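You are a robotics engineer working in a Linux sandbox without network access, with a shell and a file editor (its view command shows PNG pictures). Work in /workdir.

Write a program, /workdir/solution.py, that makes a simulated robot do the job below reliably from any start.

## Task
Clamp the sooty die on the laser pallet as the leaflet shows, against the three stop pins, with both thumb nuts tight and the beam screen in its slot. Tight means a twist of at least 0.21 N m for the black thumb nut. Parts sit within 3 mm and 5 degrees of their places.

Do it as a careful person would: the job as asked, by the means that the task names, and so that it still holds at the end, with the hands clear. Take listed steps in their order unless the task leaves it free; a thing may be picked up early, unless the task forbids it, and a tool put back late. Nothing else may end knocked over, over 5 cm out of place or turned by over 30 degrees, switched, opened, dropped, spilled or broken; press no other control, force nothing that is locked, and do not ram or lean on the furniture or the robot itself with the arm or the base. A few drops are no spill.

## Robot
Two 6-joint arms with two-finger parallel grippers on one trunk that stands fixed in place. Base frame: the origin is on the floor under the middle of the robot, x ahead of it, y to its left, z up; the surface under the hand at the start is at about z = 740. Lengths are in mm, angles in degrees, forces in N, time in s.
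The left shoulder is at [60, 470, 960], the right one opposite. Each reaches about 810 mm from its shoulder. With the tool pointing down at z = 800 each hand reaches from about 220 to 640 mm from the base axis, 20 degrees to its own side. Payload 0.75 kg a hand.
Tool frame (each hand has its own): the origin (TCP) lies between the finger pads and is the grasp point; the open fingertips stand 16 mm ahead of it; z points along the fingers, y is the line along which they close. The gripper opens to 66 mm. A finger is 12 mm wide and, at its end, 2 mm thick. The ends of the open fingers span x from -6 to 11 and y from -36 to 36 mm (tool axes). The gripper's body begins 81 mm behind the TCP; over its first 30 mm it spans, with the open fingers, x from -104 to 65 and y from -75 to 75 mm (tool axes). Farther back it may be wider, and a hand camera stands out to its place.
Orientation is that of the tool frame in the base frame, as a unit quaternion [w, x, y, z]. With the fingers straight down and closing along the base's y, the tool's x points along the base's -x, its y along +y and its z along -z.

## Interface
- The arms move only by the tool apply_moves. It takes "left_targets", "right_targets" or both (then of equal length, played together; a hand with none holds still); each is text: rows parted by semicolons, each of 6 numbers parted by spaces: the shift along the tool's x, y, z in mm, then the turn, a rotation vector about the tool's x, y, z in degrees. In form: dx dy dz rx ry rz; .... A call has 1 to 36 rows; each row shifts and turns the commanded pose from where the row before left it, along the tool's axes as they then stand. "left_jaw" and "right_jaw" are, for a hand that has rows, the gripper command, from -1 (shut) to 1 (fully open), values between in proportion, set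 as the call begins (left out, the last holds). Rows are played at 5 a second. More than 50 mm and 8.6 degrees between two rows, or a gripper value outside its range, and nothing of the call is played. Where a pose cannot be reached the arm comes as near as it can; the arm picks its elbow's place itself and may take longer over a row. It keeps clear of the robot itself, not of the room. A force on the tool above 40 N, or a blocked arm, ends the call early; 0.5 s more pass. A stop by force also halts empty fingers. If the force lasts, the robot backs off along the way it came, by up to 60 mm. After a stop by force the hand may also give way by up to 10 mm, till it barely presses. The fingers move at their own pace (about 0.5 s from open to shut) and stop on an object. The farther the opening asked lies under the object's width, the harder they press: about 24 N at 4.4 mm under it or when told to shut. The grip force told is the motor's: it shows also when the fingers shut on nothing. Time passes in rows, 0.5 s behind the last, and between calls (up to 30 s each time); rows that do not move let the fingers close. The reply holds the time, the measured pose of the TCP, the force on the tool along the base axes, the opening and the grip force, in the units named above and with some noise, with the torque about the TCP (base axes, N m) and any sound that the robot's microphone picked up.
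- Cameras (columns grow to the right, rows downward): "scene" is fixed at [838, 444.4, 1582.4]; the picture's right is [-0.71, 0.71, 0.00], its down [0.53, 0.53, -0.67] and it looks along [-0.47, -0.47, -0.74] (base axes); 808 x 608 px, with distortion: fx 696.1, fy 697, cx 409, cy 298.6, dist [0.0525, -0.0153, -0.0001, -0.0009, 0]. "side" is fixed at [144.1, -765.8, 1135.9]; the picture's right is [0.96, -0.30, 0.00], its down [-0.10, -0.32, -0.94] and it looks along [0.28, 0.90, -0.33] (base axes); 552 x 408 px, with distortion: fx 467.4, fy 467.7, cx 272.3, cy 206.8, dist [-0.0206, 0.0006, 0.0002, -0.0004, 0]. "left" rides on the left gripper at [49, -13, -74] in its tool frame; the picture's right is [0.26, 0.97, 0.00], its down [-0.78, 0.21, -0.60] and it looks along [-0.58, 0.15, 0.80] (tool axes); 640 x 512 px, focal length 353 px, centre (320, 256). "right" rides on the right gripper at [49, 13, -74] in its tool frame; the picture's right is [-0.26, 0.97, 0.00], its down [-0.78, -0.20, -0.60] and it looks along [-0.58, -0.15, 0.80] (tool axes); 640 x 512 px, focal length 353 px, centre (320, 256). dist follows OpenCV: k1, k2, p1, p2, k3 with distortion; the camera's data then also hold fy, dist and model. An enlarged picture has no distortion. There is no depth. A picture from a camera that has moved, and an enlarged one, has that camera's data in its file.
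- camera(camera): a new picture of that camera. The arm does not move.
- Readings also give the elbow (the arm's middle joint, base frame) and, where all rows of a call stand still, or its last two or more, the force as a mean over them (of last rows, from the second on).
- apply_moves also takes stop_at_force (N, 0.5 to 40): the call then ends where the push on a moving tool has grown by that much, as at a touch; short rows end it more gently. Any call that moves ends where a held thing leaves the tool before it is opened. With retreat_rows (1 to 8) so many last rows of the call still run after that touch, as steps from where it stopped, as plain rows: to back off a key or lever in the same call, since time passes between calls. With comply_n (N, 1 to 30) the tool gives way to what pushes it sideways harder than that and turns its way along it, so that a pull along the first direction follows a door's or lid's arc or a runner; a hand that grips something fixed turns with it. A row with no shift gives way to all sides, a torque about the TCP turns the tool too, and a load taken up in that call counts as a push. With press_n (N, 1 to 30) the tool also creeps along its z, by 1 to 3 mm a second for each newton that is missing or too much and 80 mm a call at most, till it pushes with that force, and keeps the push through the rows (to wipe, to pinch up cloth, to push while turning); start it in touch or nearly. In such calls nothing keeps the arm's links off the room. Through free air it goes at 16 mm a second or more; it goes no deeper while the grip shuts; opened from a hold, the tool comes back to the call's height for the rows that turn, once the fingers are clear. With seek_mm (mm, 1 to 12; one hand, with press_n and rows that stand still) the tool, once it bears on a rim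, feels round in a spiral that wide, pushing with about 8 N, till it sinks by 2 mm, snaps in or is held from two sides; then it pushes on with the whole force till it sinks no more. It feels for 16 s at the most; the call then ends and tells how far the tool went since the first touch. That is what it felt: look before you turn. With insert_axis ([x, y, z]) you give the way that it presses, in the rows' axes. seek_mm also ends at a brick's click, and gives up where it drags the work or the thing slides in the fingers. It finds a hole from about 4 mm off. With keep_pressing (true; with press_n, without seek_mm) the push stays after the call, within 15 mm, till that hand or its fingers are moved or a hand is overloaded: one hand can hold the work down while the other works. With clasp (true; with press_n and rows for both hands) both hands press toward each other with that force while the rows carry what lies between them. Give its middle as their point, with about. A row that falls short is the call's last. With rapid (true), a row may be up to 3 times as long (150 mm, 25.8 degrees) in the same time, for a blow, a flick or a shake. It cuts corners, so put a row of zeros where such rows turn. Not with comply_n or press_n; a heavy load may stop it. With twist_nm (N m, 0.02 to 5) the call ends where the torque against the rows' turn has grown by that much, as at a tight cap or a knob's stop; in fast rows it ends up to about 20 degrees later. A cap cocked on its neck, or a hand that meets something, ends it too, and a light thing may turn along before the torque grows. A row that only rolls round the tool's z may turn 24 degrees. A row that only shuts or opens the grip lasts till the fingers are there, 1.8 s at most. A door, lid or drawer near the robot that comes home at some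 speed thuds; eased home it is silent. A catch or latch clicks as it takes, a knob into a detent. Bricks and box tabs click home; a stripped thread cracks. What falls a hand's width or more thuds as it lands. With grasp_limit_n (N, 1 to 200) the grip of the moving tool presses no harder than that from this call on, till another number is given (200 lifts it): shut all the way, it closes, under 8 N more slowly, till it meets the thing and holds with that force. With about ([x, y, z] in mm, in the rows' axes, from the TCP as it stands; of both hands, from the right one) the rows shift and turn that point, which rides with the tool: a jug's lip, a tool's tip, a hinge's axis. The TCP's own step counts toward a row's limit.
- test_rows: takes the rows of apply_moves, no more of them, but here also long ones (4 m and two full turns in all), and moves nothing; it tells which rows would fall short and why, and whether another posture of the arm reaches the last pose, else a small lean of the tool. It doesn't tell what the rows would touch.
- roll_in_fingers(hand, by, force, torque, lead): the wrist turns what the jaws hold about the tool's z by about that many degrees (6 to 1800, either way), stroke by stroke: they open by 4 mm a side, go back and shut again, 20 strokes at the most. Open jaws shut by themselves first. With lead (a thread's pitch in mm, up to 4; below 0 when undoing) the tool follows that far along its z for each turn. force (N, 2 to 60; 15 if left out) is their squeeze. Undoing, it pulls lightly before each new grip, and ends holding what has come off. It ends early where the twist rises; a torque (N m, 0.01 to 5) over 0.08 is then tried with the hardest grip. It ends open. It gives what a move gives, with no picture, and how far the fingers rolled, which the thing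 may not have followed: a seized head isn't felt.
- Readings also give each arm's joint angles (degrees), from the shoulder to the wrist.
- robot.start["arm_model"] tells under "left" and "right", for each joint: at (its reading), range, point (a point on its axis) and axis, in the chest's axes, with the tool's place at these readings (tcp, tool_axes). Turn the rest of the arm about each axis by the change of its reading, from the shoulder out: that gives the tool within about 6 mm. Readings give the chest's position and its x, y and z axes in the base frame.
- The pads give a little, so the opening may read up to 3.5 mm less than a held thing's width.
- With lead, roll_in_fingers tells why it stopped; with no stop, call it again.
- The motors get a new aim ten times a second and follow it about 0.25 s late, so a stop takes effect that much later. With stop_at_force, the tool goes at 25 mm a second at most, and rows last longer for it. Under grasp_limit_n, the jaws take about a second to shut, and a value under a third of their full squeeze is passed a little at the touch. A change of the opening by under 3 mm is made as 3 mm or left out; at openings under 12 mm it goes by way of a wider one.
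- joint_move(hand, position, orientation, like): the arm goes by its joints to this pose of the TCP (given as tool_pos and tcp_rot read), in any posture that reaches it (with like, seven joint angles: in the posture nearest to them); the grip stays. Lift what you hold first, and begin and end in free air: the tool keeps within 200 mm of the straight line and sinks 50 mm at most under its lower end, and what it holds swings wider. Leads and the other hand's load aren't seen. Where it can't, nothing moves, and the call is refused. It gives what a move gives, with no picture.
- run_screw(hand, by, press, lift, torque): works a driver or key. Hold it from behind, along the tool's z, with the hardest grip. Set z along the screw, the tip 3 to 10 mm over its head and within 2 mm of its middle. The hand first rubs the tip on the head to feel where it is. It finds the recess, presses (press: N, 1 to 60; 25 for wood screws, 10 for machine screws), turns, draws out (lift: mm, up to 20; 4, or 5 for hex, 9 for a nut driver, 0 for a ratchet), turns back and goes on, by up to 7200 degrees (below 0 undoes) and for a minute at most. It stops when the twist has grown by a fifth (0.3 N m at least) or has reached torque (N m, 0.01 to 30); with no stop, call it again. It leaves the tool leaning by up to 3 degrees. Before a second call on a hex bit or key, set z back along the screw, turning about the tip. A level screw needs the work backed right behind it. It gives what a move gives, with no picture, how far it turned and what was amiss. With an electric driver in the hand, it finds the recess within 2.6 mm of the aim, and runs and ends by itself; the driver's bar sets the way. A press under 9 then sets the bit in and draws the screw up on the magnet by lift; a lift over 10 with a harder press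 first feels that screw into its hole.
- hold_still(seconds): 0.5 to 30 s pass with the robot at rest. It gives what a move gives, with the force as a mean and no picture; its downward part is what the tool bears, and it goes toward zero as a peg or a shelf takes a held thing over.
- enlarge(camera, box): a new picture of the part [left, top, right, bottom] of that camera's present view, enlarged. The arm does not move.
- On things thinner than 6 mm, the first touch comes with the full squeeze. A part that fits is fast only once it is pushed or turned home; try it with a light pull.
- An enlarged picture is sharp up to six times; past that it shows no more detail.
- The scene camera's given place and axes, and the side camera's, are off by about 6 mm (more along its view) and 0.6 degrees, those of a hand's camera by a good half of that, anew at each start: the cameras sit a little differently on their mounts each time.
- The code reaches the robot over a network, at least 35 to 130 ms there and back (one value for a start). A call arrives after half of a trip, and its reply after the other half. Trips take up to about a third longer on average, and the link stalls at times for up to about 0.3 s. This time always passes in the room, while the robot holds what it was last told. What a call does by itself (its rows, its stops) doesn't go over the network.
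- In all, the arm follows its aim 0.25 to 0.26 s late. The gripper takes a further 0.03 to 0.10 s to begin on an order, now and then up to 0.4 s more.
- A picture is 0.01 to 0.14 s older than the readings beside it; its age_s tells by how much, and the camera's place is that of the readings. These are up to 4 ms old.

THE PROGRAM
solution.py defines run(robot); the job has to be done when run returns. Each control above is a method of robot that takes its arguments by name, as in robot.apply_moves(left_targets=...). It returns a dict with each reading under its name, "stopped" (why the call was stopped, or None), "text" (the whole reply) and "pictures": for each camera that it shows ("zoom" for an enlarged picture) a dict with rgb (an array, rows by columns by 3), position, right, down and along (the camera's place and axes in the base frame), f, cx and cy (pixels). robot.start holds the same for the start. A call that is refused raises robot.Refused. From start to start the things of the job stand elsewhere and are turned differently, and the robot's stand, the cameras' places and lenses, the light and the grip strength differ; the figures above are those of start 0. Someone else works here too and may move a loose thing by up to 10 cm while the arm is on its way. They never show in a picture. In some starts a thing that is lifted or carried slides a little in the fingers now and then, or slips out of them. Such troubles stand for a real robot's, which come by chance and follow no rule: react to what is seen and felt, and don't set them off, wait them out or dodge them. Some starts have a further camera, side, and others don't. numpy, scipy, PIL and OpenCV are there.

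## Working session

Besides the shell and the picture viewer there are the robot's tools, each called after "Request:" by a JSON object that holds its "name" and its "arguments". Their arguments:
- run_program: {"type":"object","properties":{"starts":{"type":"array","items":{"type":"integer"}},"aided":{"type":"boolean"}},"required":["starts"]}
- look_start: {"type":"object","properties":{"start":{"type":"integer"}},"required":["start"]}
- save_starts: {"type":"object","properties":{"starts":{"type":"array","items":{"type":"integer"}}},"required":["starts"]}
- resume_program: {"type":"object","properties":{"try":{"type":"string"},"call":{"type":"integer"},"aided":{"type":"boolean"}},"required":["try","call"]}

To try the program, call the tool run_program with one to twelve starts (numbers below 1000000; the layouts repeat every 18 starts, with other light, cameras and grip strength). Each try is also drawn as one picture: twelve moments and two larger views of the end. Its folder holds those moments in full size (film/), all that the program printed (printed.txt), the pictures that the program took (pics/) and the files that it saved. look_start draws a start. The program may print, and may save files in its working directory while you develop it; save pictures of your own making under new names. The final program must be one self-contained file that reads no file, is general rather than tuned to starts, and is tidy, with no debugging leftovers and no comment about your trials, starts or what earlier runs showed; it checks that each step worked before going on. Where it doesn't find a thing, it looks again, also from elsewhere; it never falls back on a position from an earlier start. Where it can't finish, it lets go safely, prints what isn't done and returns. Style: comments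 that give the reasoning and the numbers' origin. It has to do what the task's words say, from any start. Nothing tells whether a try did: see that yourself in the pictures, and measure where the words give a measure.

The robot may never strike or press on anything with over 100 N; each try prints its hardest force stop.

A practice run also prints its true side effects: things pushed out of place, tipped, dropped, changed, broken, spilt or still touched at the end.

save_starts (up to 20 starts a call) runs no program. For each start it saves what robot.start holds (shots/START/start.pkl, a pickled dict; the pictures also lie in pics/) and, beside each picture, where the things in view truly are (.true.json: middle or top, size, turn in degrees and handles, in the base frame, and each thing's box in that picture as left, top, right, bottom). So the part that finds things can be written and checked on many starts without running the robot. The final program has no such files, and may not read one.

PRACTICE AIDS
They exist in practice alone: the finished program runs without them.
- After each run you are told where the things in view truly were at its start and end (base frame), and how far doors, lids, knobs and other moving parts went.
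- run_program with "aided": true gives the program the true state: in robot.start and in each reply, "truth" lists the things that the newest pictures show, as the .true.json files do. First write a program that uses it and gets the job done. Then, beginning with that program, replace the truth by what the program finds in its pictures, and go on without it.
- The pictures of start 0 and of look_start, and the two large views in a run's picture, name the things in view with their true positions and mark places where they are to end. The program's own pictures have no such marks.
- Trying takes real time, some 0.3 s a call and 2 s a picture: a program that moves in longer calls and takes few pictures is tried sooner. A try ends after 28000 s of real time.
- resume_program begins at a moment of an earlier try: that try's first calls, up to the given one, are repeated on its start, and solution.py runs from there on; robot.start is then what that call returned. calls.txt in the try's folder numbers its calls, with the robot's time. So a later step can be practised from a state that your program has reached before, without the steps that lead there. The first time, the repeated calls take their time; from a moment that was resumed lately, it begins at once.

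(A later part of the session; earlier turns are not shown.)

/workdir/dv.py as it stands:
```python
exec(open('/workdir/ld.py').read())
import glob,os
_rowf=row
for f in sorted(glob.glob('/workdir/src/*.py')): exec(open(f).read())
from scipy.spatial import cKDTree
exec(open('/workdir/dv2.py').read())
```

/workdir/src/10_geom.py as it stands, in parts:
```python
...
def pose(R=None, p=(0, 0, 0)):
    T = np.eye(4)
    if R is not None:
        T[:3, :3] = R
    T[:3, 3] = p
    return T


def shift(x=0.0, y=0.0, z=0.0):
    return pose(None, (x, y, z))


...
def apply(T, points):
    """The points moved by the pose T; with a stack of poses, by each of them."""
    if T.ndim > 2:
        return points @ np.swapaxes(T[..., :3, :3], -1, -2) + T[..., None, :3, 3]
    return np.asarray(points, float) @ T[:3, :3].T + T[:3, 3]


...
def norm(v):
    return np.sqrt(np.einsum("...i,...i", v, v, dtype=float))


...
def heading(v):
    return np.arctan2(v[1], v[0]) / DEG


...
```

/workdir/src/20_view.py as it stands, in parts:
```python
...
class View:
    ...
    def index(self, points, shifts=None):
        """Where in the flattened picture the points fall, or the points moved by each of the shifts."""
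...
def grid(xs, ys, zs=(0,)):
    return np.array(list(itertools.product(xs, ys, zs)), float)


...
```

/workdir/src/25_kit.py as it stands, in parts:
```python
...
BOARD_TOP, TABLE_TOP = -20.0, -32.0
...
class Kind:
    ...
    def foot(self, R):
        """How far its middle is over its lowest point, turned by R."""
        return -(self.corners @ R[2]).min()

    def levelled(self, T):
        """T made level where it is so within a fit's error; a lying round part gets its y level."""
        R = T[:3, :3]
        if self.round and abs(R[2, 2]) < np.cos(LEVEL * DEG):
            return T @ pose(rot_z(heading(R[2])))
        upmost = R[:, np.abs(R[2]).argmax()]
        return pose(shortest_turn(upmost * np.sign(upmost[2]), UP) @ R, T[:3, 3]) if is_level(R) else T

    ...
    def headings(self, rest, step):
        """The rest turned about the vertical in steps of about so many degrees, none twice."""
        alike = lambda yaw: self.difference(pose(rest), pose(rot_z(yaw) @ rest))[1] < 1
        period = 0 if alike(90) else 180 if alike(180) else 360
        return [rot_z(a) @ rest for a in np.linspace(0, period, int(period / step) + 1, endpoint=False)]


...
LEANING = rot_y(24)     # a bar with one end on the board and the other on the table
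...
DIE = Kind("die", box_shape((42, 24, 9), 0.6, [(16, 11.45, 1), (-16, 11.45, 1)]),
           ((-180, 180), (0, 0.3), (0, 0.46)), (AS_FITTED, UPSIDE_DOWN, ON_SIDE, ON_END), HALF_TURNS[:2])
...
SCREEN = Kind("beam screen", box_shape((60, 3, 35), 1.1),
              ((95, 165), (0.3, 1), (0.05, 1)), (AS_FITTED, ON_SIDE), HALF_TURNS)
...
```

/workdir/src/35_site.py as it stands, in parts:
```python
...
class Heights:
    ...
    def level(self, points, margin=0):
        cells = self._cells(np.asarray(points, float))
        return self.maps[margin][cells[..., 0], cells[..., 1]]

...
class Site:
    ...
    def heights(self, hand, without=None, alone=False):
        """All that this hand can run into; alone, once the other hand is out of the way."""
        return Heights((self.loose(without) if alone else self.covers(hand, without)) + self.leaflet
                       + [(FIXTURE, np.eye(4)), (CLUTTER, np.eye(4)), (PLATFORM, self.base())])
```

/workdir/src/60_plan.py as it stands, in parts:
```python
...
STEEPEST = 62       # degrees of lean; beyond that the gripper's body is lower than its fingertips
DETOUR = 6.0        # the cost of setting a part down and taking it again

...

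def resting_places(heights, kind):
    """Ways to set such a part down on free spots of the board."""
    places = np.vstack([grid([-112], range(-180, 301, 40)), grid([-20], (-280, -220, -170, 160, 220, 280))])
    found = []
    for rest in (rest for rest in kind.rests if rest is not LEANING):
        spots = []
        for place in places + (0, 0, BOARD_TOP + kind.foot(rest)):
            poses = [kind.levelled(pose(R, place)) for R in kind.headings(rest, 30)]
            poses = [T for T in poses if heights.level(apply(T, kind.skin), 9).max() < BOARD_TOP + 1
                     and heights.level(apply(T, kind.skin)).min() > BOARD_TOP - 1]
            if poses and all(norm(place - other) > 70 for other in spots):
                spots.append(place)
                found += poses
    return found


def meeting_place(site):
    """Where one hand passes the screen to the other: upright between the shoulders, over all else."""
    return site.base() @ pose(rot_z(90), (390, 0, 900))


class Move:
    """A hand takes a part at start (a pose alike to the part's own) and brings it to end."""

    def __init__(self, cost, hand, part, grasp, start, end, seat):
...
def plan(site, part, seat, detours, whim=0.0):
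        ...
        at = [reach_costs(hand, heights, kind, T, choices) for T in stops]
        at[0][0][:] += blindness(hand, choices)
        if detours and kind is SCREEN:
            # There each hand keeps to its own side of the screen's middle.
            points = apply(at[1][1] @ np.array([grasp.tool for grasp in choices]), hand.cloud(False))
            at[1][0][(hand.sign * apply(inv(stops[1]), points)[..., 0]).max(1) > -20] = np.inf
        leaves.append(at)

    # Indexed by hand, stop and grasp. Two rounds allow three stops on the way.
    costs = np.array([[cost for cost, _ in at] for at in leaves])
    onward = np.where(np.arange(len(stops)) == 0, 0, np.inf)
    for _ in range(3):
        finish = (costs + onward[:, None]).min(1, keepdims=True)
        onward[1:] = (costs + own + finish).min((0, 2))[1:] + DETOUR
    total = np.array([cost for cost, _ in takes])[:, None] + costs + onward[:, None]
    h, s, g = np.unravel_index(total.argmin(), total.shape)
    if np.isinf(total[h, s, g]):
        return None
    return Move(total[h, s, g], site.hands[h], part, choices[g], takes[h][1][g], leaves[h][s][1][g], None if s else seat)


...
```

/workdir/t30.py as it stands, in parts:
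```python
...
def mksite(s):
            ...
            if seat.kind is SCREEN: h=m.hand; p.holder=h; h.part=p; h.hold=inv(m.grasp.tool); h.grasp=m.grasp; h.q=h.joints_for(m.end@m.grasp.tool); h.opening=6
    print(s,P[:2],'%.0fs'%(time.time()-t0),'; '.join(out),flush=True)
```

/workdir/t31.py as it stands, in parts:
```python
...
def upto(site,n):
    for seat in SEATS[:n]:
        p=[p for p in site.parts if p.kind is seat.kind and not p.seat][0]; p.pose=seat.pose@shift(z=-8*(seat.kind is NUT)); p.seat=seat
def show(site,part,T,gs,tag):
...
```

```bash
cd /workdir; python - <<'E'
s=open('src/60_plan.py').read()
i=s.index('def resting_places'); j=s.index('def meeting_place')
s=s[:i]+'''def resting_places(heights, kind):
    """Ways to set such a part down on free spots of the board, the spots 70 mm apart or more."""
    places = np.vstack([grid((-112, -124), range(-180, 301, 10)), grid((-40, -15, 10), range(-290, 291, 10))])
    found = []
    for R in (R for rest in kind.rests if rest is not LEANING for R in kind.headings(rest, 30)):
        T = kind.levelled(pose(R, (0, 0, BOARD_TOP + kind.foot(R))))
        skin = apply(T, kind.skin)
        near, wide = (heights.level(places[:, None] + skin, margin).max(1) > BOARD_TOP + 1 for margin in (9, 20))
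        overhung = heights.level(places[:, None] + skin * 0.6).min(1) < BOARD_TOP - 1
        spots = []
        # The roomy spots first, and of those the ones that both hands reach.
        for k in np.argsort(500 * wide + norm(places - (-150, 0, 0))):
            if not (near[k] or overhung[k]) and all(norm(places[k] - spot) > 70 for spot in spots):
                spots.append(places[k])
        found += [shift(*spot) @ T for spot in spots]
    return found


def tippiness(kind, T):
    size = np.ptp(kind.corners @ T[:3, :3].T, axis=0)
    return size[2] / (2 * kind.half[np.abs(T[2, :3]) < 0.5].min())


'''+s[j:]
s=s.replace("[1:] + DETOUR\n","[1:] + tolls\n").replace('''    for _ in range(3):
        finish''','''    tolls = [DETOUR + (kind is not SCREEN) * tippiness(kind, T) for T in stops[1:]]
    for _ in range(3):
        finish''').replace("DETOUR = 6.0 ","DETOUR = 5.0 ").replace("Two rounds allow three stops on the way.","Each round allows one more stop on the way.")
s=s.replace('''    size = np.ptp(kind.corners @ T[:3, :3].T, axis=0)
    return size[2] / (2 * kind.half[np.abs(T[2, :3]) < 0.5].min())''','''    """Its height at T against its least width."""
    return kind.foot(T[:3, :3]) / kind.half[np.abs(T[2, :3]) < 0.5].min()''')
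open('src/60_plan.py','w').write(s)
s=open('t30.py').read()
s=s.replace("print(s,P[:2],'%.0fs'%(time.time()-t0),'; '.join(out)","print(s,P[:2],'%.0fs'%(time.time()-t0),'; '.join(o for o in out if '@' in o or 'NONE' in o or float(o.split()[1].split('(')[0])>3)")
open('t30.py','w').write(s)
E
python t30.py 0 1 2 3 4 5 6 7 8 > /tmp/a.txt & python t30.py 9 10 11 12 13 14 15 16 17 > /tmp/b.txt; wait; cat /tmp/a.txt /tmp/b.txt
```

```text
0 [424.  30.] 11s 
1 [474.  80.] 9s Ldie 7(40>40); Rreen 7(50>50)
2 [474. -20.] 22s Lpin 4(30>30); Lbar 20(0>0)@-124,180; Lbar 13(45>45)@-124,-20; Lpost 8(10>10)@-124,-20; Rlamp 4(30>30)
3 [424.  80.] 12s Rdie 6(10>10)@-124,-10; Rreen 4(30>30)
4 [474.  80.] 12s Lpin 9(30>60); Rdie 7(20>20)@-124,0; Rreen 7(50>50)
5 [424.  80.] 12s Rdie 8(0>0)@-40,-190; Rreen 4(30>30)
6 [474.  80.] 12s Rdie 13(20>20)@-40,-170; Ldie 6(30>30); Rreen 7(50>50)
7 [474.  30.] 18s Rdie 6(0>0)@-124,0; Lpost 4(40>40); Lnut 17(40>50)@-112,210; Lnut 5(40>50); Rreen 4(40>40)
8 [424. 130.] 12s Rdie 6(0>0)@-40,-170; Rreen 6(50>50)
9 [424.  30.] 11s 
10 [474.  80.] 9s Lpin 6(30>60); Ldie 9(40>40); Rreen 7(50>50)
11 [474.  30.] 25s Lpin 6(30>60); Lbar 9(10>10); Rdie 4(30>30); Lpost 4(40>40); Lnut 12(0>0)@-124,0; Rnut 5(40>50); Lnut 12(0>0)@-124,0; Rnut 5(40>50); Rreen 4(40>40)
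12 [524.  30.] 29s Lpin 13(20>20)@-112,210; Lpin 5(40>50); Lbar 5(30>30); Rdie 20(40>50)@-112,10; Ldie 5(60>30); Lpost 9(0>0)@-112,0; Rlamp 7(0>0)@-124,-40; Rreen 14(40>40)@-134,-30; Lreen 5(40>40)
13 [424.  80.] 16s Rdie 8(0>0)@-40,-190; Lpost 12(0>0)@10,260; Lpost 5(40>50); Rreen 4(30>30)
14 [424. 130.] 12s Rdie 6(0>0)@-40,-170; Rreen 6(50>50)
15 [524.  80.] 10s Rdie 15(0>0)@-40,-180; Ldie 10(40>40); Lpost 6(40>40); Rlamp 4(40>40); Rreen 14(40>40)@-134,-80
16 [474.  80.] 12s Rdie 8(20>20)@-124,-10; Rreen 7(50>50)
17 [424. -70.] 19s Lpin 8(50>50); Lpin 12(0>0)@-112,260; Lpin 5(40>50); Lbar 7(0>0)@-124,50; Lpost 8(0>0)@-124,50
```

```bash
cd /workdir; cat > t33.py <<'E'
exec(open('t31.py').read().split("if __name__=='__main__':\n  for s in (3,4)")[0])
site,P=mksite(12); upto(site,5); part=[p for p in site.parts if p.kind is DIE][0]
print([(p.kind.name,p.pose[:3,3].round(),round(heading(p.pose[:3,0]))) for p in site.parts if not p.seat])
show(site,part,part.pose,GRASPS[DIE][:6]+GRASPS[DIE][12:22],'pick')
E
python t33.py | cut -c1-150
```

```text
[('beam screen', array([  48., -228.,   15.]), -90), ('thumb nut', array([-157.,   -4.,  -12.]), -173), ('thumb nut', array([-114.,   85.,  -12.]), -9
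pick right lean 10 [-1.  0. -3.] q [  31.   39.   89.  -12.   48. -107.] st 0.0 0.0 room [0.47] [2. 2. 2. 2.] [76. 76. 32.]
pick right lean 10 [-1.  0. -3.] q [23. 46. 77.  9. 64. 52.] st 0.0 0.0 room [0.47] [2. 2. 2. 2.] [18. 14. 14.]
pick right lean 0 [ 0.  0. -3.] q [  27.   41.   84.    0.   54. -119.] st 0.0 0.0 room [0.09] [3. 3. 3. 3.] [22. 22. 22.]
pick right lean 0 [ 0.  0. -3.] q [26. 42. 83. -0. 55. 60.] st 0.0 0.0 room [0.09] [3. 3. 3. 3.] [92. 48. 22.]
pick right lean 10 [ 1.  0. -3.] q [  24.   45.   78.    9.   63. -127.] st 0.0 0.0 room [0.47] [2. 2. 2. 2.] [11. 11. 11.]
pick right lean 10 [ 1.  0. -3.] q [ 30.  40.  88. -12.  48.  72.] st 0.0 0.0 room [0.47] [2. 2. 2. 2.] [60. 60. 59.]
pick right lean 20 [ 1.  0. -3.] q [  20.   49.   71.   17.   73. -133.] st 0.0 0.0 room [3.23] [  2.   2.   1. -23.] [16.  9. -3.]
pick right lean 20 [ 1.  0. -3.] q [ 34.  39.  93. -27.  45.  87.] st 0.0 0.0 room [0.73] [2. 2. 2. 2.] [46. 46. 46.]
pick right lean 30 [ 2.  0. -3.] q [  17.   55.   63.   23.   83. -136.] st 0.0 0.0 room [inf] [-31. -31. -31. -31.] [ -2.  -2. -11.]
pick right lean 30 [ 2.  0. -3.] q [ 38.  39.  96. -43.  44. 104.] st 0.0 0.0 room [0.88] [1. 1. 1. 1.] [30. 30. 30.]
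pick right lean 40 [ 2.  0. -2.] q [  15.   62.   53.   29.   94. -136.] st 0.0 0.0 room [inf] [-40. -40. -40. -42.] [-14. -14. -14.]
pick right lean 40 [ 2.  0. -2.] q [ 42.  41.  98. -58.  48. 119.] st 0.0 0.0 room [0.9] [1. 1. 1. 1.] [13. 13. 13.]
pick right lean 50 [-2.  0. -1.] q [ 46.  44.  99. -69.  54. -47.] st 0.0 0.0 room [inf] [2. 2. 2. 2.] [ -9.  -9. -18.]
pick right lean 45 [-1.  0. -1.] q [ 45.  43.  98. -64.  50. -53.] st 0.0 0.0 room [10.55] [2. 2. 2. 2.] [ 5.  5. -5.]
pick right lean 40 [-1.  0. -2.] q [ 43.  41.  98. -58.  48. -60.] st 0.0 0.0 room [2.55] [2. 2. 2. 2.] [19. 19.  8.]
pick right lean 40 [-1.  0. -2.] q [15. 63. 50. 29. 95. 44.] st 0.5 0.0 room [inf] [-37. -37. -37. -37.] [-13. -17. -29.]
pick right lean 40 [ 1.  0. -2.] q [  15.   62.   53.   29.   94. -136.] st 0.0 0.0 room [inf] [-39. -39. -39. -42.] [-13. -13. -13.]
pick right lean 40 [ 1.  0. -2.] q [ 42.  40.  98. -58.  48. 119.] st 0.0 0.0 room [0.52] [2. 2. 2. 2.] [14. 14. 14.]
pick right lean 45 [ 1.  0. -1.] q [  14.   66.   47.   32.   99. -136.] st 1.9 0.0 room [inf] [-44. -44. -46. -46.] [-16. -20. -20.]
pick right lean 45 [ 1.  0. -1.] q [ 44.  42.  98. -64.  50. 126.] st 0.0 0.0 room [10.52] [2. 2. 2. 2.] [5. 5. 5.]
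pick right lean 50 [ 2.  0. -1.] q [ 46.  44.  99. -69.  54. 131.] st 0.0 0.0 room [inf] [2. 2. 2. 2.] [-4. -4. -4.]
```

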